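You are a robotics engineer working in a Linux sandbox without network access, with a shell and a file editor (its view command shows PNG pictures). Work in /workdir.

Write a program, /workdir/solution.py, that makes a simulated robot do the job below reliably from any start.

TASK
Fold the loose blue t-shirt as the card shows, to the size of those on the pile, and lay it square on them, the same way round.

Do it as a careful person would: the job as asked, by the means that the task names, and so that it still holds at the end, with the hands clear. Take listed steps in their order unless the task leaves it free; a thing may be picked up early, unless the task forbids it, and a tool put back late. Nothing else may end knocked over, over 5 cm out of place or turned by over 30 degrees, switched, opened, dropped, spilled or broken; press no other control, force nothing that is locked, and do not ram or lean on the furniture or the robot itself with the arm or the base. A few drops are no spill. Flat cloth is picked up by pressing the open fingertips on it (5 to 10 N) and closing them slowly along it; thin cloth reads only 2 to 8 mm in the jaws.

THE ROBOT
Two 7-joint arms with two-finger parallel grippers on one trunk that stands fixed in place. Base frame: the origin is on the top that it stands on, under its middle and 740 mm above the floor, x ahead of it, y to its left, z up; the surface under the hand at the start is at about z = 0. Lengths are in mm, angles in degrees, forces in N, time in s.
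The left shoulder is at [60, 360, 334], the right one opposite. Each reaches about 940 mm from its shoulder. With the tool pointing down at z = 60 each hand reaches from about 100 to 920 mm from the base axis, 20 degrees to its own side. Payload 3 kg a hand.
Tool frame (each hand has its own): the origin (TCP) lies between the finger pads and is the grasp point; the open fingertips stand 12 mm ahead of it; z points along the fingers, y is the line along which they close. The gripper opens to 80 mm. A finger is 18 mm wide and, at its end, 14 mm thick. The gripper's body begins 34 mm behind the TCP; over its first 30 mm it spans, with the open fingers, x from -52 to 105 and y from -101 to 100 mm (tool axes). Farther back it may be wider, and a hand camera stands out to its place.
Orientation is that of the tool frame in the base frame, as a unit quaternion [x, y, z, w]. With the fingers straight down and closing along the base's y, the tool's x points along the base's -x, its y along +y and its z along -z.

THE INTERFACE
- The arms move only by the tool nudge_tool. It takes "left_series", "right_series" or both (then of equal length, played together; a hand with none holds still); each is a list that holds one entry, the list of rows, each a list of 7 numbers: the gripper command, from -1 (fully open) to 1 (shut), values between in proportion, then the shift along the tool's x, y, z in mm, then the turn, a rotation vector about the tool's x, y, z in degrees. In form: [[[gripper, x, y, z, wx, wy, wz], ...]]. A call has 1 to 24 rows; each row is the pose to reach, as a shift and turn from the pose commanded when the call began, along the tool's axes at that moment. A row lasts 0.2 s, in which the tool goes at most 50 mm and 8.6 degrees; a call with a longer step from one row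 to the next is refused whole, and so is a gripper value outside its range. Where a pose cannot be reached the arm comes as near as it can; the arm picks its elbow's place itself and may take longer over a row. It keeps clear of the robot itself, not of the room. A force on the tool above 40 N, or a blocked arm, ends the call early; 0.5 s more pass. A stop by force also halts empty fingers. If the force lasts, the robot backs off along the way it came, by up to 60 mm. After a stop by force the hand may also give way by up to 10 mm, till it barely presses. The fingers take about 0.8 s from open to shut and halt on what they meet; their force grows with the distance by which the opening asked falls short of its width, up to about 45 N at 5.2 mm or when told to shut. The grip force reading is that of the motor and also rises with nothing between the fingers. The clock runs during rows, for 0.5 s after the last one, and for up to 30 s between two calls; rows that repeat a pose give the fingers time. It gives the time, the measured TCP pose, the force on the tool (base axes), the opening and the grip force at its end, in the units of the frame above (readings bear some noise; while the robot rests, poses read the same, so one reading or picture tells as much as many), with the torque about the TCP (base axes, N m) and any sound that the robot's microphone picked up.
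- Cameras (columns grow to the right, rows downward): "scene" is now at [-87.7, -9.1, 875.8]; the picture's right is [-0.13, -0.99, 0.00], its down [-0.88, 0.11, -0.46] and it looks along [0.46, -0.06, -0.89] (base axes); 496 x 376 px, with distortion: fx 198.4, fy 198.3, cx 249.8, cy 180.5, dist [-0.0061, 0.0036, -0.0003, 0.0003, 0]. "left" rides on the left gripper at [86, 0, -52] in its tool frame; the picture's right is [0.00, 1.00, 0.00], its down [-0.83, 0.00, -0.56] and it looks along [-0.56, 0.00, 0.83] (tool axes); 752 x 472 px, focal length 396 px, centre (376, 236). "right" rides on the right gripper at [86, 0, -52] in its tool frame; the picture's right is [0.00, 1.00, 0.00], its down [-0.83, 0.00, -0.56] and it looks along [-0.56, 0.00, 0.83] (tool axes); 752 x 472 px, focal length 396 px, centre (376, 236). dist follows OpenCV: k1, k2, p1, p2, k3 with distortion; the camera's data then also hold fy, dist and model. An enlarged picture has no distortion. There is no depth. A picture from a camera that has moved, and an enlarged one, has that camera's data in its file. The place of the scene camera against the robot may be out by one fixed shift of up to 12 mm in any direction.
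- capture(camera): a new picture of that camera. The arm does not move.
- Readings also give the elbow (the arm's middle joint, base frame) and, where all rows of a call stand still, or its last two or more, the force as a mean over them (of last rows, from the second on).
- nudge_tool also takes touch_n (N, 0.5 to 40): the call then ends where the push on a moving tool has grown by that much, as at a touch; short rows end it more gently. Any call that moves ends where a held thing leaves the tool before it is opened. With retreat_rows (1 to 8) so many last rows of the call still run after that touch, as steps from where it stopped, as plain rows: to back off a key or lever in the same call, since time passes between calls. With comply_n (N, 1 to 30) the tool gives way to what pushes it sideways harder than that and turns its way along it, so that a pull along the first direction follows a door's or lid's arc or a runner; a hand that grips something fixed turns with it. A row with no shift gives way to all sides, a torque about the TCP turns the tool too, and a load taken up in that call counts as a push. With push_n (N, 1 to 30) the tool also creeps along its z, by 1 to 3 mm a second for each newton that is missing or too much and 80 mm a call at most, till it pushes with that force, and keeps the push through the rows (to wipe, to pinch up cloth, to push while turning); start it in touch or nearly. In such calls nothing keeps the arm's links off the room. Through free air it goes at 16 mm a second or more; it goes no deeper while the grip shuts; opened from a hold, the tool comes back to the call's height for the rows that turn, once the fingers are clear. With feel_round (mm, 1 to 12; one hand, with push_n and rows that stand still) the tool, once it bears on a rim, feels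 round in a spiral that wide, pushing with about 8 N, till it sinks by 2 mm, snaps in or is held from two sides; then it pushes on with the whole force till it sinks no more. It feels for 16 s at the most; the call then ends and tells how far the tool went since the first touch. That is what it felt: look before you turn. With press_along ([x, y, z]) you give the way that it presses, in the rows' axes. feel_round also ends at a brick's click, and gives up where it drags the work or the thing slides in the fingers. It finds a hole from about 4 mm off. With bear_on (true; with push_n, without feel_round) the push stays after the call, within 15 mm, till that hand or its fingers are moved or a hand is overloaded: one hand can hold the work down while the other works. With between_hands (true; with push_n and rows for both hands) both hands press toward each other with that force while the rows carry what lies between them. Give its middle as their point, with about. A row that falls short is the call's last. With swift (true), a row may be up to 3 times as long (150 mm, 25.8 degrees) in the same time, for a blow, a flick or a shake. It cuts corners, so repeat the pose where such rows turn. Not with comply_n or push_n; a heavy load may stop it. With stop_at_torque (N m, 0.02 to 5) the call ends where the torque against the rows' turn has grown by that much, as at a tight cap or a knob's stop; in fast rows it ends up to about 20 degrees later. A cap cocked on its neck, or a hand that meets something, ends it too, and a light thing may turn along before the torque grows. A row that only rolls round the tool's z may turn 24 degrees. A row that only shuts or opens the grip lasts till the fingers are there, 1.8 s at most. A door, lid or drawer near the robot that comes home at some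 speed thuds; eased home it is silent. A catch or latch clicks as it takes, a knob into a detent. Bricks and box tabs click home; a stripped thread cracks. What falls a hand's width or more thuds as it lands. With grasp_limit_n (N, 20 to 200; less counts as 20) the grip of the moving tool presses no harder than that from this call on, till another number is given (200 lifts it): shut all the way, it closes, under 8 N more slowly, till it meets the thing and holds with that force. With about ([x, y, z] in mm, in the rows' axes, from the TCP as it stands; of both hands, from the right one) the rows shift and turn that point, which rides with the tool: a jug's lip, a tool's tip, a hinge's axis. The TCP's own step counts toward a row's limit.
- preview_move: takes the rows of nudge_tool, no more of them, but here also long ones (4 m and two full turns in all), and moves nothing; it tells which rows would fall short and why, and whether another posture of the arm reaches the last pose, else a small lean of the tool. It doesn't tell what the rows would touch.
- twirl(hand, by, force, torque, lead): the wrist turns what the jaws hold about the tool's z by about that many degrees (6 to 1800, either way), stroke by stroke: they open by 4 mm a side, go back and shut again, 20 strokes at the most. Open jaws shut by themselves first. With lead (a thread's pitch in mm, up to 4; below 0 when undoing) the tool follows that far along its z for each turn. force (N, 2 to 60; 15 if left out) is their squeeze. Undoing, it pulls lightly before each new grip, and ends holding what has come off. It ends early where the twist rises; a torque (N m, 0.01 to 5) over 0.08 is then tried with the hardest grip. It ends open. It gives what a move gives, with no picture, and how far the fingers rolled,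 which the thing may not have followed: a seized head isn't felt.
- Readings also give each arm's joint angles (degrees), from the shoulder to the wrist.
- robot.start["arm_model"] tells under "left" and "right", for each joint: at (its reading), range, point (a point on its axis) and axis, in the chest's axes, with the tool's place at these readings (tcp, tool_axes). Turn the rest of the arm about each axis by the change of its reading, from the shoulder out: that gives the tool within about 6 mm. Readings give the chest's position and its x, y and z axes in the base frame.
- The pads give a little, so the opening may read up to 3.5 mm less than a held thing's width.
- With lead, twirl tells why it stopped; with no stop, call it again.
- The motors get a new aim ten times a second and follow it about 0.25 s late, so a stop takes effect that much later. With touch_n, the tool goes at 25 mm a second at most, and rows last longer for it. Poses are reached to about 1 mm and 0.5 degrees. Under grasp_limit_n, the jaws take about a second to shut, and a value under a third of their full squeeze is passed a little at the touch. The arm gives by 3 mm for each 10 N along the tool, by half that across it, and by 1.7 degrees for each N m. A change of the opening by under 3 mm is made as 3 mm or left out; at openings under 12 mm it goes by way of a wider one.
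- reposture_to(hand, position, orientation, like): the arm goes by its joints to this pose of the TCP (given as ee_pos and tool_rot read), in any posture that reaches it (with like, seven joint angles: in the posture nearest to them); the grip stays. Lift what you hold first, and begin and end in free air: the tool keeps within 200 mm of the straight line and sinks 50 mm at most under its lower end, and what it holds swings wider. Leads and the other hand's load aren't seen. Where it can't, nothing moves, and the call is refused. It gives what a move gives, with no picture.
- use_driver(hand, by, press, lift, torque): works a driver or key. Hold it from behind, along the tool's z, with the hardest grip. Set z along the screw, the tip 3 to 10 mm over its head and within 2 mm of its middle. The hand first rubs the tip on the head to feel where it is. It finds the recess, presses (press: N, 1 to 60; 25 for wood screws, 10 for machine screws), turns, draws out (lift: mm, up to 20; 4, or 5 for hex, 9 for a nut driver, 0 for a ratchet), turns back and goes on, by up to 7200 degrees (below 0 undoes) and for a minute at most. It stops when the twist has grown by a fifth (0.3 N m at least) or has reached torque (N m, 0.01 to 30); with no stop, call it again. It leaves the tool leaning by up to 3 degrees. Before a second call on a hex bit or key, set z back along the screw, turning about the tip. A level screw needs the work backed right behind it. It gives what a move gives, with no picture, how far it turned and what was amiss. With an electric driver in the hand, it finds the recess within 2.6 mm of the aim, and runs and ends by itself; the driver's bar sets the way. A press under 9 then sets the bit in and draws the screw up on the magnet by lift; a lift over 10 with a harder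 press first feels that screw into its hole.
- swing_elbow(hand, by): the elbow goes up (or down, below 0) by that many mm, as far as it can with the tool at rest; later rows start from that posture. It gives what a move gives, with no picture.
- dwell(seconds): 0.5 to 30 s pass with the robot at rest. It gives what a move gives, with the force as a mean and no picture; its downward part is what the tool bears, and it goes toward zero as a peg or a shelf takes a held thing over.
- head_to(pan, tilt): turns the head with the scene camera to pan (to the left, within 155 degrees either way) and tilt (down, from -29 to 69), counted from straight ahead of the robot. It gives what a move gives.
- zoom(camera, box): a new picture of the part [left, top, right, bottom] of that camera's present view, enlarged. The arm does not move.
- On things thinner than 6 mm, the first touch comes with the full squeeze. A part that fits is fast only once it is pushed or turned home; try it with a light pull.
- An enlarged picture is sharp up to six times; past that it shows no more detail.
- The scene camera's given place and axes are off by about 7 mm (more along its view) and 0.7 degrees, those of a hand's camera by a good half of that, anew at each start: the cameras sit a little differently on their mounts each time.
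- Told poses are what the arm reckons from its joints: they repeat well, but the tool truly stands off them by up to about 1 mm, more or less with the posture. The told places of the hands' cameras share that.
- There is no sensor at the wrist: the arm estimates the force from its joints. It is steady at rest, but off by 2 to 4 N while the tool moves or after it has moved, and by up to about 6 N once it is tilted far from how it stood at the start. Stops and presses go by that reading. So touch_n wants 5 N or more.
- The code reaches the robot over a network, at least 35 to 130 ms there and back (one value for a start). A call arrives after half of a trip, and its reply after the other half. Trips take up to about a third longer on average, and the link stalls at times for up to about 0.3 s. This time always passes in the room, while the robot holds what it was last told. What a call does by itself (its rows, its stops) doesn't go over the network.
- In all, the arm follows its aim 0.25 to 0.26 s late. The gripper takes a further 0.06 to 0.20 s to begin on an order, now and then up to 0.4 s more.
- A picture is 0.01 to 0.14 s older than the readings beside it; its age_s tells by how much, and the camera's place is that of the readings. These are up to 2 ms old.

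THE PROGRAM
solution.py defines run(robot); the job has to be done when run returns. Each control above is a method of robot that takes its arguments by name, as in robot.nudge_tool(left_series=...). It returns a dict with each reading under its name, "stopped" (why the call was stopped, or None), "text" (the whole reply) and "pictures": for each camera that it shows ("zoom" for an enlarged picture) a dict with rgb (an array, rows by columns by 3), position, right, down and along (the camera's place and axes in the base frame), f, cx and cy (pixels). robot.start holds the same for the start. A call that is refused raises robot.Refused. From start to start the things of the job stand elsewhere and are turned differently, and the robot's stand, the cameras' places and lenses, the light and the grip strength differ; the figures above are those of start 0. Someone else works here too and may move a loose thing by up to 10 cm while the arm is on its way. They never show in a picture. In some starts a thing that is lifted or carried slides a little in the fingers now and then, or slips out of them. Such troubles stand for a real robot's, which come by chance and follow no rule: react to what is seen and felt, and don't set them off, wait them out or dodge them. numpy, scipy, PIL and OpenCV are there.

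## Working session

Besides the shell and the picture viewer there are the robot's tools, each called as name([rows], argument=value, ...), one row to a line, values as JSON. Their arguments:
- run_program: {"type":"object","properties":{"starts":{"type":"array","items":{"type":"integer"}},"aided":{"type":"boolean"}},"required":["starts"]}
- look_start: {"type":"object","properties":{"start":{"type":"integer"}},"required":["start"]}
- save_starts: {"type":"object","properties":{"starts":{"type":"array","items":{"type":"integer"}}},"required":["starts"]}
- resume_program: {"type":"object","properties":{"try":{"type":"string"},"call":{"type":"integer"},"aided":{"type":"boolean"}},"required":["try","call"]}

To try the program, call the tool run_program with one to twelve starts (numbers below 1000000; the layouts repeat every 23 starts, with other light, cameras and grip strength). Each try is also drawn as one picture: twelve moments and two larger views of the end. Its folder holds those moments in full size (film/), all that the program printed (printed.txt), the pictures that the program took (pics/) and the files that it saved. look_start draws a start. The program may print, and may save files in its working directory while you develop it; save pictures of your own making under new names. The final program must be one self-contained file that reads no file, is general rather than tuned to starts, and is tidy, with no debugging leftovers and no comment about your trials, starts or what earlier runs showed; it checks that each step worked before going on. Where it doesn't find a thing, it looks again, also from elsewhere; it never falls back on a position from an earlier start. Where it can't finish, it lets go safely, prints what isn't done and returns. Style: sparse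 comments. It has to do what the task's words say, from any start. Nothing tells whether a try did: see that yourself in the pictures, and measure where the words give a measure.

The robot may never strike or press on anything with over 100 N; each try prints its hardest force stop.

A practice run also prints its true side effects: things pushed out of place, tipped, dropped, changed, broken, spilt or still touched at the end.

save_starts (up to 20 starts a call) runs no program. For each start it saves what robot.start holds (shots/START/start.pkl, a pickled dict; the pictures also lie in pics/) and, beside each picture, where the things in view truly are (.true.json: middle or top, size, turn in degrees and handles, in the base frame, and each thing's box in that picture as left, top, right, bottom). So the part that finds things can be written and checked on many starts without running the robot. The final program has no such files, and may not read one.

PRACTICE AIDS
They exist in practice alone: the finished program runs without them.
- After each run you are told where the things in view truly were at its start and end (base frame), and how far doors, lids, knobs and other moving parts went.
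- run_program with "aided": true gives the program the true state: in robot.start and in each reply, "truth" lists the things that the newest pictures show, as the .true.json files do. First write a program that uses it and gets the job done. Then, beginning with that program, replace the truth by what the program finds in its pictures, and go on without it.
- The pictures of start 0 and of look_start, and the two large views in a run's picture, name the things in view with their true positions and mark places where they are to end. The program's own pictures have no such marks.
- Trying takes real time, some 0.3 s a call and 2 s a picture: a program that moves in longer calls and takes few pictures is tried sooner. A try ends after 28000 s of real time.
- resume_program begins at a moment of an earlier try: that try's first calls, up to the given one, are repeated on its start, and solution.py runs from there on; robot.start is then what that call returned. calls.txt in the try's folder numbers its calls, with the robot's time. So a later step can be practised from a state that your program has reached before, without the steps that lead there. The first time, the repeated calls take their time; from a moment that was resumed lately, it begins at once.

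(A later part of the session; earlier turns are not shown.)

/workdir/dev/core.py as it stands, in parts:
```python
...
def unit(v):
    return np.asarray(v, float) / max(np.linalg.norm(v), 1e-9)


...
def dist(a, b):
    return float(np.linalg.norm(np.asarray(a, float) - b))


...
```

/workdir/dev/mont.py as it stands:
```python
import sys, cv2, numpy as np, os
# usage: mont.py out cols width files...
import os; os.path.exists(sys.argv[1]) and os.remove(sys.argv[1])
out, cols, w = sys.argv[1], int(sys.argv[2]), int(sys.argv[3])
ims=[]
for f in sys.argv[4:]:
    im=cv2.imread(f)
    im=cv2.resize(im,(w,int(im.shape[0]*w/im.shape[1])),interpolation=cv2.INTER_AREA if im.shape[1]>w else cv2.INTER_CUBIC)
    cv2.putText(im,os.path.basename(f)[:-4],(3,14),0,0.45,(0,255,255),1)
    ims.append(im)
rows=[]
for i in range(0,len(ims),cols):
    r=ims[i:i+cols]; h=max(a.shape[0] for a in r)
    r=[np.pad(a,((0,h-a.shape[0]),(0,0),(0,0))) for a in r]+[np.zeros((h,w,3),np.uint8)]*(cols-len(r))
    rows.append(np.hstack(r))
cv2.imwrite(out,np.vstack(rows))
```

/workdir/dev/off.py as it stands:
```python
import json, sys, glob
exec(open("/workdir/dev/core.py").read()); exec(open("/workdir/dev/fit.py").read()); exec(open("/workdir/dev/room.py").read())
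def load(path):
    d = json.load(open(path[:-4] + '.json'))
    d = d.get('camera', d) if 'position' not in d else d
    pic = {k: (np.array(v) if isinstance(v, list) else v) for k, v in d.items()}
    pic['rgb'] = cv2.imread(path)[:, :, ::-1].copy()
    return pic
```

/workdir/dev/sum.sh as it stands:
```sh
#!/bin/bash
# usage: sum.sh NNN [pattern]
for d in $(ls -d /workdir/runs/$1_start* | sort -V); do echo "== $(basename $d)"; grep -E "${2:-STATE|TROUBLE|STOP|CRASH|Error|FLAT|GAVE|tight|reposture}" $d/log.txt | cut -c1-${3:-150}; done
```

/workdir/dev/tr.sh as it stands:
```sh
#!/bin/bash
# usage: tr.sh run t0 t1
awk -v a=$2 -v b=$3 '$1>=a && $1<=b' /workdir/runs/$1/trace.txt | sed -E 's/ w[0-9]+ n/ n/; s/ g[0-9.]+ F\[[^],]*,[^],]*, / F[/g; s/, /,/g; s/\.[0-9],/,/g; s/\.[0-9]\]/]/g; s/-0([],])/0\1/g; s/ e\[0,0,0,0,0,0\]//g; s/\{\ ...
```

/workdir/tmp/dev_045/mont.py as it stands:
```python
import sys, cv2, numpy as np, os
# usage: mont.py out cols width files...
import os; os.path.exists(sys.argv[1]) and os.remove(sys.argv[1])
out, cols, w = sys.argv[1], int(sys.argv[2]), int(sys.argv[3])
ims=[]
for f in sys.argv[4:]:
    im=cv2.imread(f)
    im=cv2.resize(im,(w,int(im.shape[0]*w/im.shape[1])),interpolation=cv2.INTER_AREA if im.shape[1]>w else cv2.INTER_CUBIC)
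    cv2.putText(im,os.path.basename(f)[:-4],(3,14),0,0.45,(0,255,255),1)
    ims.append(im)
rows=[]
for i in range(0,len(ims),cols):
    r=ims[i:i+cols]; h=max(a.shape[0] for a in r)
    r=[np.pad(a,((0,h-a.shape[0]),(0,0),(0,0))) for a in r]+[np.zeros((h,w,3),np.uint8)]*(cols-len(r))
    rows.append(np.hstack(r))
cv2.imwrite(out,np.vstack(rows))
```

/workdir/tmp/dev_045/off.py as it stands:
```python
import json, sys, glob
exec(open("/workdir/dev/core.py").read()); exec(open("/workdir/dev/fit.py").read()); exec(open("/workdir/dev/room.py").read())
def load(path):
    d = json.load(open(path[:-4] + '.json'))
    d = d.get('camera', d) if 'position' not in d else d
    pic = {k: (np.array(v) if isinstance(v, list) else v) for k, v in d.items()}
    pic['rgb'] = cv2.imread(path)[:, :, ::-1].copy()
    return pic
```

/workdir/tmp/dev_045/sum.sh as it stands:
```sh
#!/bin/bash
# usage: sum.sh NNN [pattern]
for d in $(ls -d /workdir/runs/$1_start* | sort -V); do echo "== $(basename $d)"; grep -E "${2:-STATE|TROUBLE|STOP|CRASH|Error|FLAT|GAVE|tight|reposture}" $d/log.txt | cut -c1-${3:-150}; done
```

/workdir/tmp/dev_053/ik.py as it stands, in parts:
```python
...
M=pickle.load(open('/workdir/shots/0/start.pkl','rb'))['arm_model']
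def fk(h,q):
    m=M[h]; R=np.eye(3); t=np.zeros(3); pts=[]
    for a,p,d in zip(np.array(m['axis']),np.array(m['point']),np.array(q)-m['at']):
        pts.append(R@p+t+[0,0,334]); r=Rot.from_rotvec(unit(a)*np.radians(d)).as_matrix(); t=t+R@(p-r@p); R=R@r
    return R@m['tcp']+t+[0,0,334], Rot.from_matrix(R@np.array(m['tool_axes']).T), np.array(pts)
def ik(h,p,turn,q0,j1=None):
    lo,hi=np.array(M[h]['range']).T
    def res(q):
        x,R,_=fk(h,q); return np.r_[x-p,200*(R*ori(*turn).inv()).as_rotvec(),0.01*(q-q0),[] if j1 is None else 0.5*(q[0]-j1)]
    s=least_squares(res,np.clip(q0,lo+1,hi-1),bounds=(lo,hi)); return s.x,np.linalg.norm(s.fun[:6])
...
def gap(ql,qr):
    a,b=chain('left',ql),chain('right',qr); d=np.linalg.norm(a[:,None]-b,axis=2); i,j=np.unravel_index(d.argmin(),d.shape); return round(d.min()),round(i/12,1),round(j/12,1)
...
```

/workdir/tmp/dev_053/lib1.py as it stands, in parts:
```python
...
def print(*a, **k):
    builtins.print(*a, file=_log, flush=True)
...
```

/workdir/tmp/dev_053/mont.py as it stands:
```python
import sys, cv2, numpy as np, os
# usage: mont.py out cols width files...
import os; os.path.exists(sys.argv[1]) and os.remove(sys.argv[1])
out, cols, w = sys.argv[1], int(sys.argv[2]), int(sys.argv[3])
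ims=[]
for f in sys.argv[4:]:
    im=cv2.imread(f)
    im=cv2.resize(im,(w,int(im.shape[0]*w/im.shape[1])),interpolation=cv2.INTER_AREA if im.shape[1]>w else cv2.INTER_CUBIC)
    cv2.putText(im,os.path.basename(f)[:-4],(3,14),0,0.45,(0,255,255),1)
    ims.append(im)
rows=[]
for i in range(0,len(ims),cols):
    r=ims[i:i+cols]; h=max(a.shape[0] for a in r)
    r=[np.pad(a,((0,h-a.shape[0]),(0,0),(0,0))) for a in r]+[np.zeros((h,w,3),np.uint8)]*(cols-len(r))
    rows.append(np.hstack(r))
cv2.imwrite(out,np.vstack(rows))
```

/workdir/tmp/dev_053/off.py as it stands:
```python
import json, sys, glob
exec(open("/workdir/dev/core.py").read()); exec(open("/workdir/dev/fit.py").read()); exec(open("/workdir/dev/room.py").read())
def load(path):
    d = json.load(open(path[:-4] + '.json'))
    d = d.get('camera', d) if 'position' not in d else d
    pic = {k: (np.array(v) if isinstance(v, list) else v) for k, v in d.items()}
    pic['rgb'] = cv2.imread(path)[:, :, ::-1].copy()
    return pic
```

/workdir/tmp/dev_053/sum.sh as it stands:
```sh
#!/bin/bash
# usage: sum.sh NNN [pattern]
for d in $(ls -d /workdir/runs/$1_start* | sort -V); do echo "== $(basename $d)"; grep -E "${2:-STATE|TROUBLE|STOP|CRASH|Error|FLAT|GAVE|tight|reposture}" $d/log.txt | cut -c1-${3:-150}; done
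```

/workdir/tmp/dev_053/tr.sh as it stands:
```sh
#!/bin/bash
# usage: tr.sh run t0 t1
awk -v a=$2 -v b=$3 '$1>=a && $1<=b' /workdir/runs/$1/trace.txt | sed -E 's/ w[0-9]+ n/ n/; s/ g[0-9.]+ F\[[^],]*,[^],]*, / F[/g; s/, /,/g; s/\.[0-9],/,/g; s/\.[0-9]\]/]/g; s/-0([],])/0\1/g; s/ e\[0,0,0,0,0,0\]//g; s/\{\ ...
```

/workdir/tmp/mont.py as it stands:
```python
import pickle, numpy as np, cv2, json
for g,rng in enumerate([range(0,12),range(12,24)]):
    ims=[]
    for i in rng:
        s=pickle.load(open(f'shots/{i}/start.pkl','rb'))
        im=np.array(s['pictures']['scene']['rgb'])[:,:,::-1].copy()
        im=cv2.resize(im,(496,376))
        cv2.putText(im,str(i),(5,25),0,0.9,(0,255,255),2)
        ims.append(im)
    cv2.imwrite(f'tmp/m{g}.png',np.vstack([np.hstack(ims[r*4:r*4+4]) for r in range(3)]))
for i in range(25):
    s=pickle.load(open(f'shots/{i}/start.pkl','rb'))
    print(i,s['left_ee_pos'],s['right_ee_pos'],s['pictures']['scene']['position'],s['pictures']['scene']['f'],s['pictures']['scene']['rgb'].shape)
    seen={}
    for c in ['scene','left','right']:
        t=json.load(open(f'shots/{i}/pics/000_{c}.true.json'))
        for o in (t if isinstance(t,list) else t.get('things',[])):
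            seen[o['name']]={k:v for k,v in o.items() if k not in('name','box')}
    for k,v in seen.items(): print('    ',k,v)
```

```bash
cd /workdir; dev/sum.sh 054 "TROUBLE|STOP|SHORT|CRASH|FLAT|GAVE|REFUSED|PACK|LANDED|TUG" 170
```

```text
== 054_start46
FLAT
206.0 SHORT left [226.0, 90.7, 53.7, -122.9, 20.8, -0.1] aim [604.1, 88.3, 32.0, -37.5, 18.0, 0.0] [-12.0, 21.4, 69.8, 164.5, 70.6, -0.9, -138.5] arm can: row 3 (row 3: t
206.0 SHORT right [234.5, -88.4, 65.7, 117.5, 18.2, 0.2] aim [608.4, -91.4, 32.0, 36.5, 24.0, 0.0] [-13.5, 34.8, 71.6, 150.8, 117.1, -18.2, -184.8] 
206.0 TROUBLE a move fell short
208.5 SHORT left [250.2, 104.9, 200.9, -122.3, 20.7, 0.1] aim [300.0, 130.0, 380.0, -122.9, 20.8, 0.0] [-0.4, -43.1, 50.9, 167.3, 64.7, 61.2, -122.6] 
208.5 SHORT right [245.7, -95.3, 162.1, 117.6, 17.9, -0.2] aim [300.0, -130.0, 380.0, 117.5, 18.2, 0.0] [-35.5, 36.1, 93.6, 146.0, 140.3, -33.1, -208.6]  3 (row 3: joint 
PACK [214.6, 478.0] 0.93
PACK [228.0, 244.0] 0.92
289.3 LANDED tow0 [-13.0, 12.9] -8.13 [235.9, 256.5] 30.39
TUG [59.5, 136.9] [25.7, -7.2] 14.77
308.8 LANDED tow1 [-15.9, 13.1] -3.43 [237.6, 249.2] 23.07
TUG [61.3, 133.1] [10.1, -3.2] 14.09
327.5 LANDED tow2 [-15.6, 13.0] -2.73 [239.2, 248.7] 21.2
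== 054_start49
FLAT
193.2 SHORT left [291.3, 85.1, 80.1, -104.5, 17.9, 0.1] aim [614.5, 85.6, 32.0, -36.9, 30.0, 0.0] [149.8, 93.1, -80.5, 161.6, 116.2, 97.7, -115.4]  can: row 5 (row 5: the
193.2 SHORT right [306.7, -91.6, 82.7, 101.5, 18.0, 0.3] aim [605.4, -91.2, 32.0, 37.1, 18.0, 0.0] [118.2, 12.7, -64.3, 158.2, 83.2, 24.6, -125.5] 
193.2 TROUBLE a move fell short
196.2 SHORT left [291.1, 85.8, 129.4, -104.0, 17.9, 0.1] aim [300.0, 130.0, 380.0, -104.5, 17.9, 0.0] [150.1, 98.7, -89.8, 162.9, 109.4, 105.7, -113.1]  can: row 2 (row 2
196.2 SHORT right [305.9, -98.0, 173.7, 101.6, 18.0, -0.3] aim [306.7, -130.0, 380.0, 101.5, 18.0, 0.0] [76.5, -21.4, -37.1, 169.1, 8.7, 19.4, -69.1] 
196.9 SHORT left [291.2, 86.1, 129.4, -104.0, 17.9, 0.1] aim [392.0, 70.0, 620.0, 0.0, -27.0, 0.0] [150.1, 98.6, -89.8, 162.9, 109.4, 105.7, -113.2]  can: row 1 (row 1: t
196.9 SHORT right [309.8, -121.4, 192.1, 94.3, 16.5, -0.5] aim [360.0, -420.0, 430.0, 0.0, 0.0, 0.0] [64.4, -27.2, -28.8, 171.4, 2.0, 23.3, -58.7] 
PACK [216.2, 382.5] 0.96
GAVE UP the last fold did not come out neat
== 054_start52
FLAT
215.3 SHORT left [236.8, 77.7, 38.7, -127.2, 24.8, -0.1] aim [653.5, 81.4, 32.0, -36.6, 18.0, 0.0] [139.3, 51.2, -73.2, 159.4, 105.6, 68.9, -149.9] arm can: row 2 (row 2:
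215.3 SHORT right [259.4, -87.6, 49.4, 124.4, 22.2, -0.3] aim [646.4, -85.7, 32.0, 37.4, 18.0, 0.0] [-12.8, 22.0, 63.1, 162.7, 55.5, 2.4, -132.3] 
215.3 TROUBLE a move fell short
PACK [217.9, 477.3] 0.91
PACK [238.0, 238.0] 0.93
296.0 LANDED tow0 [-31.1, -16.6] -12.86 [328.4, 269.7] 59.45
TUG [115.4, 69.1] [46.6, -27.7] 12.92
314.4 LANDED tow1 [-31.7, -16.5] -12.53 [328.0, 269.2] 59.22
TUG [115.0, 67.7] [46.9, -9.0] 13.18
332.6 LANDED tow2 [-31.8, -14.0] -12.41 [327.4, 273.8] 59.03
== 054_start53
119.3 TROUBLE the cloth is out of reach
FLAT
337.3 SHORT left [220.5, 83.0, 28.9, -131.4, 27.3, 0.1] aim [650.4, 81.1, 32.0, -37.3, 18.0, 0.0] [138.1, 50.8, -70.9, 160.3, 107.2, 71.2, -155.5] m can: row 1 (row 1: th
337.3 SHORT right [229.8, -83.4, 33.5, 129.3, 26.3, -0.1] aim [645.1, -85.9, 32.0, 36.7, 18.0, 0.0] [-14.8, 31.5, 64.2, 163.6, 53.1, -2.5, -137.5] 
337.3 TROUBLE a move fell short
PACK [213.4, 485.4] 0.93
PACK [219.9, 244.1] 0.95
432.6 LANDED tow0 [4.8, -1.2] -0.71 [214.0, 248.4] 6.27
== 054_start55
FLAT
201.5 SHORT left [304.0, 78.6, 83.5, -99.1, 18.0, -0.1] aim [605.5, 87.3, 32.0, -35.3, 24.0, 0.0] [149.1, 98.6, -80.3, 160.6, 119.2, 101.1, -108.3]  can: row 6 (row 6: th
201.5 SHORT right [343.1, -97.1, 91.4, 94.9, 18.3, -0.0] aim [597.7, -89.6, 32.0, 38.7, 18.0, 0.0] [70.6, 6.0, -22.6, 156.6, 72.6, 16.3, -116.8] 
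201.5 TROUBLE a move fell short
202.5 SHORT left [303.7, 78.9, 87.4, -99.1, 18.0, -0.1] aim [304.0, 78.6, 133.5, -99.1, 18.0, 0.0] [149.2, 98.6, -81.0, 160.7, 118.5, 101.3, -108.3]  can: row 2 (row 2: t
202.5 SHORT right [342.7, -97.4, 115.9, 94.9, 17.8, 0.2] aim [343.1, -97.1, 141.4, 94.9, 18.3, 0.0] [70.6, -0.3, -24.3, 159.8, 57.3, 15.7, -103.5] 
203.2 SHORT left [303.7, 78.5, 87.4, -99.1, 18.0, -0.1] aim [303.7, 130.0, 380.0, -99.1, 18.0, 0.0] [149.2, 98.6, -81.1, 160.7, 118.5, 101.3, -108.3]  can: row 1 (row 1: 
203.2 SHORT right [342.9, -97.1, 116.3, 94.9, 17.8, 0.1] aim [342.7, -130.0, 380.0, 94.9, 17.8, 0.0] [70.6, -0.4, -24.2, 159.8, 57.4, 15.8, -103.6] 
204.5 SHORT left [303.8, 78.8, 87.3, -99.1, 18.0, -0.1] aim [388.0, 70.0, 620.0, 0.0, -27.0, 0.0] [149.2, 98.5, -81.0, 160.7, 118.5, 101.3, -108.3]  can: row 1 (row 1: th
204.5 SHORT right [343.7, -119.6, 138.7, 88.3, 16.8, -0.2] aim [360.0, -420.0, 430.0, 0.0, 0.0, 0.0] [65.7, -8.4, -23.7, 165.5, 40.0, 13.5, -84.7] 
PACK [221.8, 362.8] 0.94
GAVE UP the last fold did not come out neat
== 054_start57
FLAT
209.3 SHORT left [591.6, 167.4, 159.0, -27.2, 18.8, 0.1] aim [464.0, 167.1, 380.0, -27.3, 18.0, 0.0] [3.8, 32.3, 21.1, 98.9, 163.5, -32.7, -174.6]  3 (row 3: joint 5, 6 a
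209.3 SHORT right [590.5, -45.5, 177.0, 46.6, 18.1, 0.4] aim [464.0, -130.0, 380.0, 46.7, 18.0, 0.0] [59.2, 20.9, -27.9, 123.4, 35.4, 24.0, -43.1] 
213.7 SHORT left [579.9, 168.3, 176.1, -27.3, 19.4, 0.3] aim [464.0, 167.4, 380.0, -27.2, 18.8, 0.0] [3.0, 28.7, 22.2, 102.0, 163.7, -32.7, -173.9]  2 (row 2: joint 5, 6 
216.1 SHORT left [567.2, 167.8, 195.5, -27.3, 20.0, -0.0] aim [464.0, 168.3, 380.0, -27.3, 19.4, 0.0] [1.0, 25.0, 24.4, 105.0, 164.8, -32.8, -174.2]  2 (row 2: joint 5, 6
218.5 SHORT left [555.2, 168.4, 211.6, -27.3, 20.8, 0.1] aim [464.0, 167.8, 380.0, -27.3, 20.0, 0.0] [-1.8, 21.6, 27.8, 108.1, 164.5, -32.5, -173.2]  2 (row 2: joint 5, 6
PACK [255.8, 214.0] 0.6
  REFUSED reposture right [np.float64(172.79233184423552), np.float64(-522.9318080912809), 480] [0.0, -27.0]  67, in call
278.6 LANDED tow0 [-75.5, 8.1] -0.86 [103.0, 236.2] 77.24
TUG [-52.8, 120.6] [6.0, 47.6] 71.21
301.5 LANDED tow1 [-7.6, 29.9] 13.82 [251.7, 227.7] 57.11
TUG [-125.8, -48.7] [15.9, -44.5] 12.87
324.1 LANDED tow2 [-14.6, 3.8] 8.13 [253.4, 243.8] 32.01
== 054_start58
FLAT
206.9 SHORT left [229.3, 84.3, 60.3, -119.8, 19.1, -0.0] aim [610.9, 84.9, 32.0, -36.8, 30.0, 0.0] [-16.7, -99.0, 106.3, 166.7, 124.3, 105.5, -120.9]  arm can: row 3 (row
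206.9 SHORT right [237.3, -74.6, 65.4, 118.4, 18.1, -0.2] aim [609.5, -73.8, 32.0, 37.2, 24.0, 0.0] [52.6, 6.6, 11.0, 161.0, 82.5, 13.4, -136.0] 
206.9 TROUBLE a move fell short
PACK [210.0, 478.0] 0.93
239.3 STOP stopped in row 14 (left hand): the arm was blocked (arm near the other arm); the commanded pose is now the measured one
239.3 SHORT left [512.0, 87.6, 97.8, -50.1, 17.9, -0.4] aim [598.8, 89.1, 32.0, -36.2, 18.0, 0.0] [19.8, 19.3, 13.5, 141.0, 25.0, 3.5, -42.9] 
239.3 SHORT right [518.4, -80.2, 97.2, 51.6, 19.6, 0.0] aim [608.7, -79.3, 32.0, 37.8, 24.0, 0.0] [50.1, 21.3, -12.8, 135.1, 61.4, 10.1, -72.2] 
239.3 TROUBLE a move fell short
PACK [220.0, 252.0] 0.8
295.1 LANDED tow0 [-2.0, 1.0] 0.0 [236.0, 258.0] 2.0
== 054_start60
FLAT
182.7 SHORT left [283.6, 170.4, 112.6, 4.3, 10.3, -0.0] aim [300.0, 170.0, 380.0, 4.3, 10.3, 0.0] [73.5, -15.4, -46.2, 173.7, -64.6, 18.3, 94.0]  can: row 2 (row 2: the a
182.7 SHORT right [633.9, -45.6, 143.7, 4.5, 6.1, 0.1] aim [472.0, -130.0, 380.0, 4.3, 6.0, 0.0] [26.1, 29.4, 3.1, 108.2, -6.6, 37.0, 29.3] 
PACK [219.6, 239.6] 0.93
264.3 LANDED tow0 [-6.2, 9.0] -2.86 [220.9, 245.5] 14.13
TUG [84.6, 125.1] [9.1, -3.1] 9.98
283.5 LANDED tow1 [-4.2, 10.4] -2.44 [222.9, 244.0] 14.8
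TUG [-88.4, -107.6] [-7.6, 1.1] 9.27
306.2 LANDED tow2 [-7.7, 11.2] -3.69 [224.5, 244.4] 17.86
== 054_start61
FLAT
202.8 STOP stopped in row 2 (left hand): the arm was blocked (arm near the other arm); the commanded pose is now the measured one
202.8 SHORT left [182.5, 65.9, 21.5, -131.9, 29.5, 0.3] aim [629.0, 82.5, 32.0, -34.9, 30.0, 0.0] [-3.5, 38.6, 61.4, 152.8, 106.5, -4.2, -188.4] 
202.8 SHORT right [209.3, -115.8, 20.6, 135.9, 29.3, -0.0] aim [616.2, -100.7, 32.0, 39.1, 30.0, 0.0] [41.1, 14.5, 12.2, 161.6, 89.2, 26.1, -171.4] 
202.8 TROUBLE a move fell short
205.5 SHORT left [194.0, 72.6, 138.3, -131.7, 29.4, 0.2] aim [300.0, 130.0, 380.0, -131.9, 29.5, 0.0] [-30.8, 53.9, 91.7, 150.1, 127.0, -32.8, -208.7]  2 (row 2: joint 6,
205.5 SHORT right [221.6, -118.8, 148.2, 135.9, 29.3, -0.0] aim [300.0, -130.0, 380.0, 135.9, 29.3, 0.0] [36.8, -20.2, 10.6, 171.8, 54.5, 41.9, -135.3] 
207.8 SHORT right [245.8, -165.1, 193.1, 114.8, 24.7, 0.2] aim [360.0, -420.0, 430.0, 0.0, 0.0, 0.0] [-31.8, -98.5, 71.4, 173.8, 89.8, 119.0, -134.7] w 3 (row 3: joint 2,
PACK [213.0, 486.5] 0.94
PACK [222.0, 235.3] 0.93
290.1 LANDED tow0 [1.2, 3.0] -2.45 [223.3, 231.8] 7.36
== 054_start62
FLAT
209.7 SHORT left [599.9, 84.6, 52.8, -41.5, 18.3, 0.1] aim [629.9, 84.6, 32.0, -37.0, 18.0, 0.0] [21.2, 33.8, 6.9, 124.8, 13.7, 4.0, -28.8] m can: row 15 (row 15: the arm
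209.7 TROUBLE a move fell short
PACK [223.0, 247.2] 0.95
261.9 LANDED tow0 [-2.4, 8.9] -2.05 [231.7, 246.6] 12.56
TUG [-92.4, -111.6] [-6.2, -0.1] 7.61
290.0 LANDED tow1 [-5.8, 6.9] -1.04 [234.9, 248.3] 8.79
== 054_start64
FLAT
PACK [218.7, 236.1] 0.93
261.5 LANDED tow0 [-9.3, 13.3] -4.09 [224.7, 246.5] 20.75
TUG [-98.0, -108.0] [-10.5, 4.4] 14.71
282.9 LANDED tow1 [-14.8, 10.8] -4.09 [227.7, 243.9] 23.29
TUG [66.4, 135.8] [10.7, -3.7] 12.61
300.2 LANDED tow2 [-18.8, 5.5] -2.49 [230.4, 242.9] 23.98
== 054_start68
FLAT
191.2 SHORT left [289.8, 169.4, 117.0, -1.6, 11.7, -0.1] aim [300.0, 170.0, 380.0, -1.4, 11.6, 0.0] [69.8, -15.3, -43.4, 173.6, -66.7, 16.7, 89.2]  can: row 2 (row 2: the
191.2 SHORT right [630.5, -83.6, 148.1, -1.6, 0.1, -0.2] aim [476.0, -130.0, 380.0, -1.4, 0.0, 0.0] [10.0, 29.0, 17.0, 108.1, -12.0, 44.6, 35.2] 
PACK [216.0, 244.0] 0.92
276.3 LANDED tow0 [-0.4, -3.4] 6.34 [221.3, 245.8] 15.16
TUG [119.2, 101.0] [-9.2, 16.2] 4.25
302.1 LANDED tow1 [4.0, 7.0] 0.0 [216.0, 246.0] 7.0
```

```bash
cd /workdir; python tmp/t34.py tow0 runs/054_start*
```

```text
054_start46 [-13.  13.] -8.1 [236. 257.] truth [-23.   8.] -12.6 [214. 219.]
054_start52 [-31. -17.] -12.9 [328. 270.] truth [ 8. -7.] 12.0 [197. 243.]
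054_start53 [ 5. -1.] -0.7 [214. 248.] truth [2. 6.] 0.9 [195. 247.]
054_start57 [-75.   8.] -0.9 [103. 236.] truth [1. 4.] 5.1 [217. 231.]
054_start58 [-2.  1.] 0.0 [236. 258.] truth [-6.  5.] 2.1 [214. 243.]
054_start60 [-6.  9.] -2.9 [221. 245.] truth [-0. 13.] -4.8 [203. 234.]
054_start61 [1. 3.] -2.5 [223. 232.] truth [-2.  7.] -2.6 [212. 231.]
054_start62 [-2.  9.] -2.0 [232. 247.] truth [ 6. 12.] -0.3 [202. 246.]
054_start64 [-9. 13.] -4.1 [225. 247.] truth [-9. 21.] -7.8 [203. 230.]
054_start68 [-0. -3.] 6.3 [221. 246.] truth [8. 0.] 4.1 [207. 240.]
```

View /workdir/tmp/m.png

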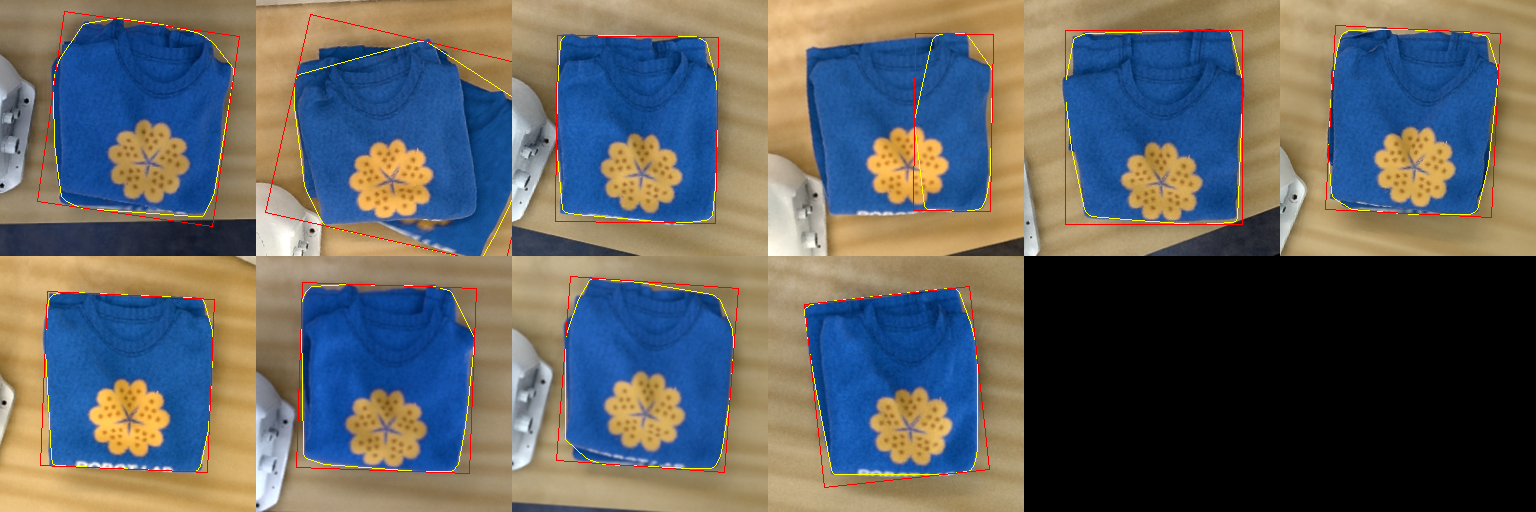

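```bash
cd /workdir; t(){ echo "== $1"; dev/tr.sh 054_start$1 $2 $3 | sed -E 's/ F\[[-0-9]*\]//g; s/ w[0-9.]+//g' | cut -c1-170; }; t 49 181 194; t 52 203 216;  t 46 194 207; t 58 195 207; t 61 190 203; t 64 190 215; grep -h -o "row [0-9]*: the[^;]*" runs/054*/log.txt | sed -E 's/row [0-9]+//' | sort | uniq -c
```

```text
== 49
182.7 repost left [221,86,104] q[103,-8,-51,167,61,27,-140] None
185.3 repost right [236,-99,104] q[109,-11,-62,167,52,26,-137] None
186.8 n2 l [172,85,40] q[111,14,-45,164,99,37,-164] | r [181,-92,38] e[0,0,-1,0,0,0] q[118,17,-54,164,98,42,-164]
188.2 n3 {'touch_n': 16} l [171,85,18] e[0,0,1,0,0,0] q[109,20,-42,161,104,42,-168] | r [181,-91,18] e[0,0,1,0,0,0] q[115,24,-50,162,103,46,-167]
189.6 n2 l [172,84,18] e[0,-1,1,0,0,0] q[109,20,-42,161,104,42,-168] | r [182,-91,18] e[1,1,1,0,0,0] q[115,24,-50,162,103,46,-168]
193.2 n15 l [291,85,80] e[-323,-1,48,-68,-12,0] q[150,93,-80,162,116,98,-115] | r [306,-91,82] e[-299,0,51,64,0,0] q[118,13,-64,158,83,25,-126]
== 52
203.5 repost left [257,76,104] q[70,-1,-22,161,62,34,-142] None
206.4 repost right [262,-94,104] q[55,-2,-10,162,59,35,-144] None
207.7 n2 l [209,77,40] q[73,12,-15,160,89,32,-162] | r [219,-89,39] e[0,-1,-1,0,0,0] q[58,11,-4,160,85,30,-163]
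210.4 n3 {'touch_n': 16} l [209,77,18] e[0,-1,1,0,0,0] q[122,34,-59,158,102,56,-164] | r [220,-89,18] e[1,0,1,0,0,0] q[58,16,-3,158,90,30,-168]
211.8 n2 l [210,77,18] e[0,-1,1,0,0,0] q[122,34,-59,158,102,57,-164] | r [220,-88,18] e[1,1,1,0,0,-1] q[58,16,-3,158,90,30,-168]
215.3 n15 l [236,77,38] e[-417,-4,7,-91,7,0] q[139,51,-73,159,106,69,-150] | r [259,-87,49] e[-387,-2,17,87,4,0] q[-13,22,63,163,56,2,-132]
== 46
194.4 repost left [234,97,104] q[82,-6,-33,166,60,31,-142] None
196.4 repost right [226,-89,104] q[39,-5,14,166,68,34,-145] None
197.8 n2 l [181,92,39] q[88,10,-26,163,95,33,-165] | r [173,-87,39] e[-1,0,0,0,0,0] q[44,10,19,163,96,25,-167]
199.2 n3 {'touch_n': 16} l [181,91,18] e[0,0,1,0,0,0] q[87,16,-24,161,100,35,-170] | r [174,-87,19] e[1,0,1,0,0,-1] q[47,16,15,160,101,25,-173]
200.6 n2 l [182,91,18] e[1,-1,1,0,0,0] q[87,16,-25,161,100,36,-170] | r [175,-87,19] e[1,0,1,0,0,0] q[47,16,15,160,100,25,-173]
206.0 n15 l [226,90,53] e[-378,2,22,-85,3,0] q[-12,21,70,164,71,-1,-138] | r [234,-88,65] e[-374,3,34,81,-6,0] q[-14,35,72,151,117,-18,-185]
== 58
195.2 n22 l [220,91,104] q[60,-5,-7,167,66,32,-143] | r [226,-77,104] q[61,-3,-8,164,66,32,-143]
196.4 repost left [220,90,104] q[49,-5,4,167,67,33,-144] None
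197.7 repost right [225,-77,104] q[46,-3,7,164,67,33,-143] None
201.2 n2 l [174,84,39] e[1,1,-1,0,0,0] q[-38,-36,108,164,105,61,-159] | r [176,-75,39] q[51,11,12,161,94,26,-164]
203.2 n3 {'touch_n': 16} l [173,83,19] e[0,0,1,0,0,0] q[-34,-53,111,164,114,75,-156] | r [176,-75,18] e[1,0,1,0,0,0] q[51,16,12,159,99,26,-170]
204.6 n2 l [174,83,19] e[1,0,1,0,0,0] q[-34,-53,111,164,114,75,-157] | r [177,-74,18] e[1,1,1,0,0,0] q[51,16,12,159,99,26,-171]
206.9 n15 l [229,84,60] e[-382,-1,28,-83,-11,0] q[-17,-99,106,167,124,106,-121] | r [237,-74,65] e[-372,-1,33,81,-6,0] q[53,7,11,161,82,13,-136]
== 61
191.4 n22 l [233,65,104] q[105,-3,-51,163,66,30,-140] | r [246,-114,104] q[92,-8,-49,167,52,31,-141]
193.9 repost left [233,65,104] q[48,-2,7,162,68,32,-142] None
196.3 repost right [247,-114,104] q[37,-5,8,166,59,36,-146] None
197.6 n2 l [179,66,39] e[0,1,-1,0,0,0] q[52,12,12,160,96,26,-163] | r [205,-115,39] q[41,9,12,164,84,28,-166]
199.0 n3 {'touch_n': 16} l [179,66,18] e[0,0,1,0,0,0] q[52,17,12,158,100,25,-169] | r [205,-116,18] e[0,-1,0,0,0,0] q[41,15,12,162,89,27,-172]
200.4 n2 l [180,65,18] e[1,0,1,0,0,0] q[52,17,12,158,101,25,-170] | r [205,-115,18] e[0,0,1,0,0,0] q[41,15,12,162,89,27,-173]
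202.8 n15 l [182,65,21] e[-447,-17,-10,-97,0,0] q[-4,39,61,153,106,-4,-188] | r [209,-115,20] e[-407,-15,-11,97,-1,0] q[41,14,12,162,89,26,-171]
== 64
192.1 n22 l [227,69,104] e[0,1,0,0,0,0] q[130,-30,-92,170,2,12,-97] | r [246,-112,104] q[115,-23,-80,170,20,21,-119]
194.4 repost left [228,69,104] q[99,-4,-45,164,65,30,-140] None
196.8 repost right [246,-112,104] q[68,-5,-24,166,58,34,-145] None
198.1 n2 l [181,63,39] q[103,14,-37,160,98,36,-161] | r [208,-117,39] q[72,10,-19,164,86,33,-167]
199.5 n3 {'touch_n': 16} l [181,63,19] e[1,0,1,0,0,0] q[102,20,-35,158,102,39,-165] | r [209,-118,18] e[0,-1,1,0,0,-1] q[71,15,-18,162,92,34,-173]
201.1 n2 l [181,63,19] e[1,0,1,0,0,0] q[102,20,-35,158,103,39,-165] | r [209,-117,18] e[1,0,1,0,0,0] q[72,15,-18,161,92,34,-172]
207.6 n15 l [623,76,32] q[86,66,-58,114,115,40,-79] | r [605,-106,32] e[1,0,0,0,0,0] q[24,36,4,124,27,3,-39]
209.2 n3 l [623,76,77] q[88,60,-61,117,109,39,-77] | r [605,-106,76] q[26,30,1,126,26,8,-36]
212.8 n8 l [422,130,379] e[1,0,0,0,0,0] q[152,62,-128,151,66,60,-49] | r [422,-129,379] e[0,1,0,0,0,0] q[35,-32,-3,148,0,46,-6]
      4 : the arm would meet the other arm
     10 : the arm would meet the robot's body
```

```bash
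cd /workdir; cat > tmp/t35.py <<'E'
exec(open('/workdir/dev/ik.py').read())
def show(tag,ql,qr):
    print(tag,gap(ql,qr))
    for h,q in (('left',ql),('right',qr)):
        x,R,P=fk(h,q); z=R.apply([0,0,1]); print('   ',h,'elbow',P[3].round(),'wrist',P[4].round(),'flange',(x-210*z).round(),'tcp',x.round(),'sh-wrist',round(dist(P[4],P[1])), 'axis dist',round(dist(P[4][:2],P[1][:2])))
show('52 before',[73,12,-15,160,89,32,-162],[58,11,-4,160,85,30,-163])
show('52 after',[122,34,-59,158,102,56,-164],[58,16,-3,158,90,30,-168])
show('61 ok',[52,17,12,158,101,25,-170],[41,15,12,162,89,27,-173])
show('49 ok',[109,20,-42,161,104,42,-168],[115,24,-50,162,103,46,-168])
show('46 after',[-12,21,70,164,71,-1,-138],[-14,35,72,151,117,-18,-185])
show('58 after',[-38,-36,108,164,105,61,-159],[51,11,12,161,94,26,-164])
show('49 after',[150,93,-80,162,116,98,-115],[118,13,-64,158,83,25,-126])
show('62 end',[21.2,33.8,6.9,124.8,13.7,4.0,-28.8],[24,36,4,124,27,3,-39])
E
python tmp/t35.py; grep -n "SHORT" runs/054_start{46,52,53,58,62}/log.txt | sed -E 's/.*(start[0-9]+).*SHORT (left|right).*\] (.*)$/\1 \2 \3/' | cut -c1-200
```

```text
52 before (217, np.float64(4.9), np.float64(4.9))
    left elbow [122. 229. 627.] wrist [212. 122. 259.] flange [282. 157. 220.] tcp [209.  83.  38.] sh-wrist 292 axis dist 282
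    right elbow [ 140. -243.  629.] wrist [ 227. -132.  262.] flange [ 298. -167.  223.] tcp [226. -91.  41.] sh-wrist 292 axis dist 283
52 after (213, np.float64(4.9), np.float64(4.9))
    left elbow [  8. 143. 572.] wrist [214. 117. 239.] flange [285. 153. 201.] tcp [213.  79.  18.] sh-wrist 303 axis dist 288
    right elbow [ 152. -221.  615.] wrist [ 226. -124.  242.] flange [ 293. -165.  202.] tcp [220. -91.  19.] sh-wrist 303 axis dist 289
61 ok (234, np.float64(4.9), np.float64(4.9))
    left elbow [151. 216. 613.] wrist [183. 100. 239.] flange [247. 145. 198.] tcp [174.  71.  16.] sh-wrist 303 axis dist 288
    right elbow [ 169. -242.  618.] wrist [ 217. -147.  240.] flange [ 280. -191.  199.] tcp [ 202. -120.   17.] sh-wrist 281 axis dist 264
49 ok (220, np.float64(4.9), np.float64(4.9))
    left elbow [ 58. 185. 610.] wrist [178. 116. 242.] flange [245. 155. 201.] tcp [170.  79.  21.] sh-wrist 286 axis dist 271
    right elbow [  43. -173.  601.] wrist [ 189. -129.  239.] flange [ 256. -170.  200.] tcp [183. -98.  17.] sh-wrist 281 axis dist 264
46 after (205, np.float64(2.9), np.float64(2.9))
    left elbow [213. 313. 619.] wrist [185. 129. 273.] flange [268. 151. 253.] tcp [230.  87.  57.] sh-wrist 269 axis dist 262
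    right elbow [ 275. -333.  578.] wrist [233. -69. 290.] flange [ 265. -147.  265.] tcp [234. -88.  66.] sh-wrist 341 axis dist 339
58 after (199, np.float64(4.9), np.float64(4.9))
    left elbow [-54. 171. 575.] wrist [178. 129. 261.] flange [252. 158. 222.] tcp [178.  81.  41.] sh-wrist 269 axis dist 259
    right elbow [ 134. -241.  629.] wrist [ 184. -113.  261.] flange [ 254. -149.  221.] tcp [181. -74.  39.] sh-wrist 286 axis dist 277
49 after (216, np.float64(4.9), np.float64(4.9))
    left elbow [-172.  132.  303.] wrist [220. 135. 287.] flange [306. 151. 278.] tcp [289.  90.  77.] sh-wrist 281 axis dist 277
    right elbow [  76. -231.  634.] wrist [ 241. -120.  295.] flange [ 321. -154.  282.] tcp [306. -90.  82.] sh-wrist 303 axis dist 300
62 end (215, np.float64(4.9), np.float64(4.9))
    left elbow [284. 263. 551.] wrist [468. 144. 225.] flange [550. 128. 252.] tcp [600.  84.  53.] sh-wrist 474 axis dist 462
    right elbow [ 288. -252.  541.] wrist [ 468. -144.  209.] flange [ 553. -147.  233.] tcp [ 602. -106.   33.] sh-wrist 478 axis dist 462
start46 left arm can: row 3 (row 3: the arm would meet the other arm; short by 18.0 mm and 5.0 degrees)
start46 right 
start46 left 
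start46 right  3 (row 3: joint 6, 7 at its end (1 is at the shoulder); short by 43.0 mm and 0.0 degrees)
start52 left arm can: row 2 (row 2: the arm would meet the other arm; short by 18.0 mm and 5.0 degrees)
start52 right 
start53 left m can: row 1 (row 1: the arm would meet the robot's body; short by 8.0 mm and 2.0 degrees)
start53 right 
start58 left  arm can: row 3 (row 3: the arm would meet the other arm; short by 9.0 mm and 2.0 degrees)
start58 right 
start58 left 
start58 right 
start62 left m can: row 15 (row 15: the arm would meet the other arm; short by 37.0 mm and 5.0 degrees)
```

```bash
cd /workdir; ls runs/054_start52/film runs/054_start52/pics | head -30; python dev/mont.py tmp/m.png 3 530 runs/054_start52/film/{06,07,08}* runs/054_start64/film/{07,08}* runs/054_start55/film/11* 2>&1 | tail -1
```

```text
runs/054_start52/film:
00_0s.png
01_16s.png
02_38s.png
03_64s.png
04_85s.png
05_109s.png
06_130s.png
07_158s.png
08_187s.png
09_240s.png
10_285s.png
11_333s.png

runs/054_start52/pics:
000_left.json
000_left.png
000_right.json
000_right.png
000_scene.json
000_scene.png
003_left.json
003_left.png
004_right.json
004_right.png
008_left.json
008_left.png
012_left.json
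012_left.png
025_right.json
```

View /workdir/runs/054_start52/film.png

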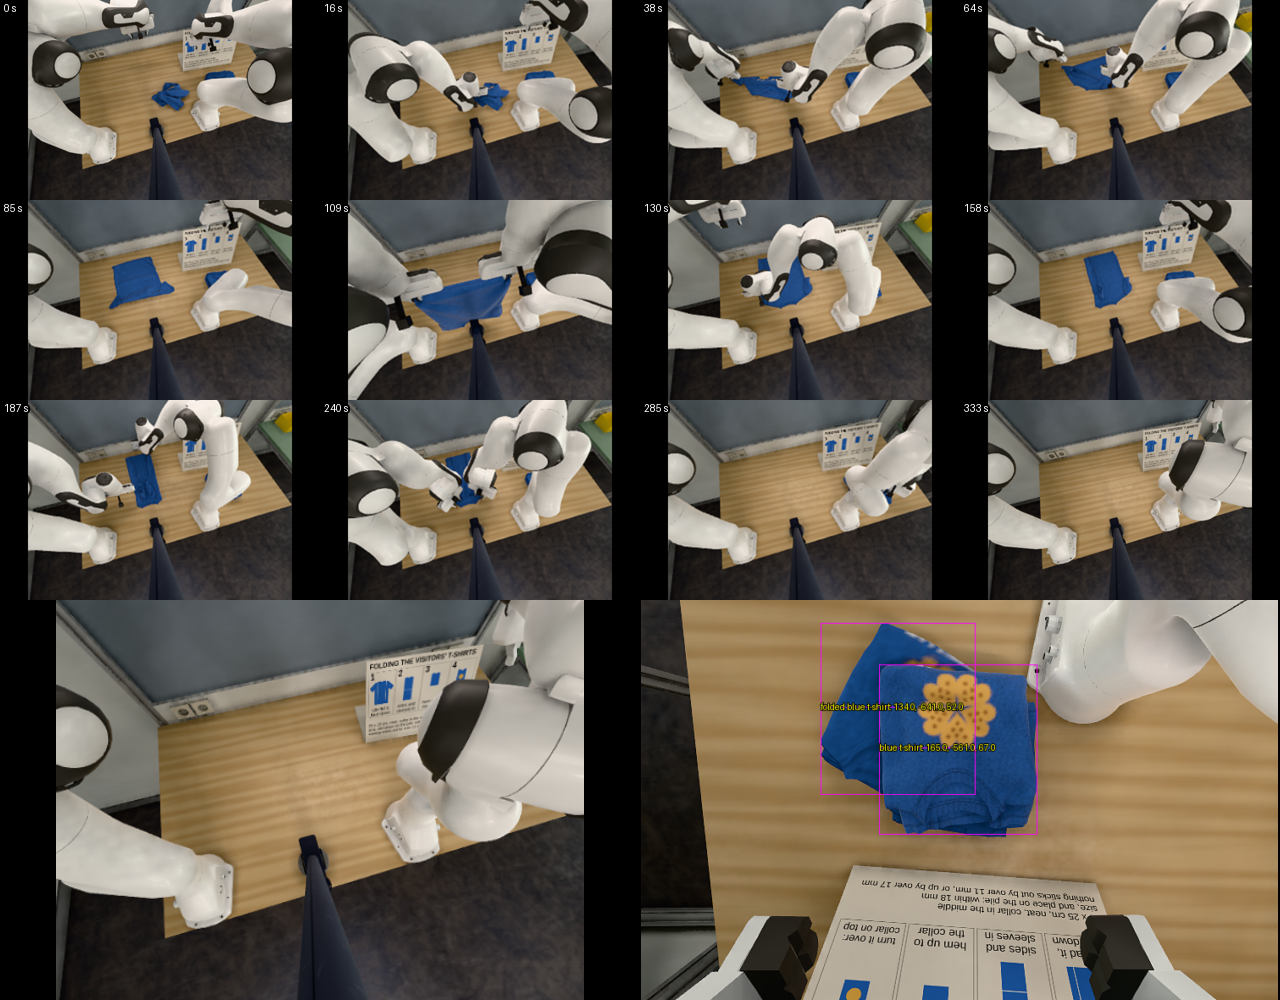

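```bash
cd /workdir; cat >> dev/ik.py <<'E'
def axes(h,q):
    m=M[h]; R=np.eye(3); out=[]
    for a,d in zip(np.array(m['axis']),np.array(q)-m['at']):
        out.append(R@unit(a)); R=R@Rot.from_rotvec(unit(a)*np.radians(d)).as_matrix()
    return np.array(out)
HB=np.array([(0,72,-62,32),(0,-72,-62,32),(0,26,-70,38),(0,-26,-70,38),(80,0,-60,28),(-30,0,-56,24),(0,0,-130,45),(0,0,-185,46),(0,0,-240,46)],float)
L5=np.array([(-330,0,60),(-270,0,60),(-210,10,55),(-150,55,38),(-100,75,33),(-50,82,36),(0,78,50),(0,30,50),(0,-5,48)],float)
NAMES=['endA','endB','midA','midB','cam','back','l7a','l7b','l6']+['fa1','fa2','fa3','thin1','thin2','thin3','head','w1','w2']
def balls(h,q,sign=1):
    x,R,P=fk(h,q); A=axes(h,q); f=A[4]*np.sign(A[4]@(P[4]-P[3]))
    return np.vstack([x+R.apply(HB[:,:3]),P[4]+L5[:,:1]*f+sign*L5[:,1:2]*A[5]]),np.r_[HB[:,3],L5[:,2]]
def gap2(ql,qr,sign=1):
    (a,r),(b,_)=balls('left',ql,sign),balls('right',qr,sign); d=np.linalg.norm(a[:,None]-b,axis=2)-r[:,None]-r
    i,j=np.unravel_index(d.argmin(),d.shape); return round(d.min()),NAMES[i],NAMES[j]
def follow(h,q,p,R):
    q=np.array(q,float)
    for _ in range(30):
        x,Q,P=fk(h,q); A=axes(h,q); e=np.r_[(p-x)/1000,(R*Q.inv()).as_rotvec()]
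        if np.abs(e).max()<2e-4: break
        J=np.vstack([np.cross(A,x-P).T/1000,A.T]); e*=min(1,0.03/np.abs(e).max()); q+=np.degrees(J.T@np.linalg.solve(J@J.T+1e-5*np.eye(6),e))
    return q
E
cat > tmp/t36.py <<'E'
exec(open('/workdir/dev/ik.py').read())
C={'ok 52 z40':([73,12,-15,160,89,32,-162],[58,11,-4,160,85,30,-163]),'NO 52 z18':([73,17,-13,158,94,33,-167],[58,16,-3,158,90,30,-168]),
'ok 52 swung':([122,34,-59,158,102,56,-164],[58,16,-3,158,90,30,-168]),'ok 61':([52,17,12,158,101,25,-170],[41,15,12,162,89,27,-173]),
'BLOCK 61':([-3.5,38.6,61.4,152.8,106.5,-4.2,-188.4],[41.1,14.5,12.2,161.6,89.2,26.1,-171.4]),'ok 49':([109,20,-42,161,104,42,-168],[115,24,-50,162,103,46,-168]),
'ok 46':([87,16,-24,161,100,35,-170],[47,16,15,160,101,25,-173]),'NO 58':([53,11,8,162,96,27,-164],[51,11,12,161,94,26,-164]),'ok 58 swung':([-38,-36,108,164,105,61,-159],[51,11,12,161,94,26,-164]),
'BLOCK 58':([19.8,19.3,13.5,141.0,25.0,3.5,-42.9],[50.1,21.3,-12.8,135.1,61.4,10.1,-72.2]),'ok 64':([102,20,-35,158,102,39,-165],[71,15,-18,162,92,34,-173]),
'ok 35':([-14,46,66,163,62,-12,-152],[62,16,-2,158,96,30,-169]),'edge 46':([-12,21,70,164,71,-1,-138],[-14,35,72,151,117,-18,-185]),'edge 52':([139,51,-73,159,106,69,-150],[-13,22,63,163,56,2,-132]),
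'edge 37':([39,35.3,18.6,116.6,-20.7,31.4,76.4],[38,45.4,-12.5,107.2,4.9,11.9,22]),'edge 45':([29,14.5,26.7,142.9,-15.5,24.8,71.4],[51.5,36.7,-25,117,-8.2,3.2,40.3]),'BLOCK 32':([96.5,40.3,-30.9,104.1,28.8,43.9,50.2],[52.2,35.8,-34.5,127.3,-32.7,-8.6,62.4])}
for k,(a,b) in C.items(): print(k.ljust(14),gap2(a,b,1),gap2(a,b,-1))
E
python tmp/t36.py
```

```text
ok 52 z40      (55, 'endA', 'endB') (55, 'endA', 'endB')
NO 52 z18      (50, 'endA', 'endB') (50, 'endA', 'endB')
ok 52 swung    (49, 'endA', 'endB') (49, 'endA', 'endB')
ok 61          (70, 'endA', 'endB') (70, 'endA', 'endB')
BLOCK 61       (64, 'endA', 'endB') (64, 'endA', 'endB')
ok 49          (55, 'endA', 'endB') (55, 'endA', 'endB')
ok 46          (55, 'endA', 'endB') (55, 'endA', 'endB')
NO 58          (45, 'endA', 'endB') (45, 'endA', 'endB')
ok 58 swung    (35, 'endA', 'endB') (35, 'endA', 'endB')
BLOCK 58       (45, 'endB', 'endA') (45, 'endB', 'endA')
ok 64          (67, 'endA', 'endB') (67, 'endA', 'endB')
ok 35          (32, 'endA', 'endB') (32, 'endA', 'endB')
edge 46        (76, 'endA', 'endB') (30, 'head', 'w2')
edge 52        (61, 'endA', 'endB') (61, 'endA', 'endB')
edge 37        (-30, 'head', 'thin2') (18, 'l6', 'fa3')
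edge 45        (14, 'l6', 'thin1') (64, 'l6', 'fa3')
BLOCK 32       (9, 'head', 'thin2') (46, 'l6', 'fa3')
```

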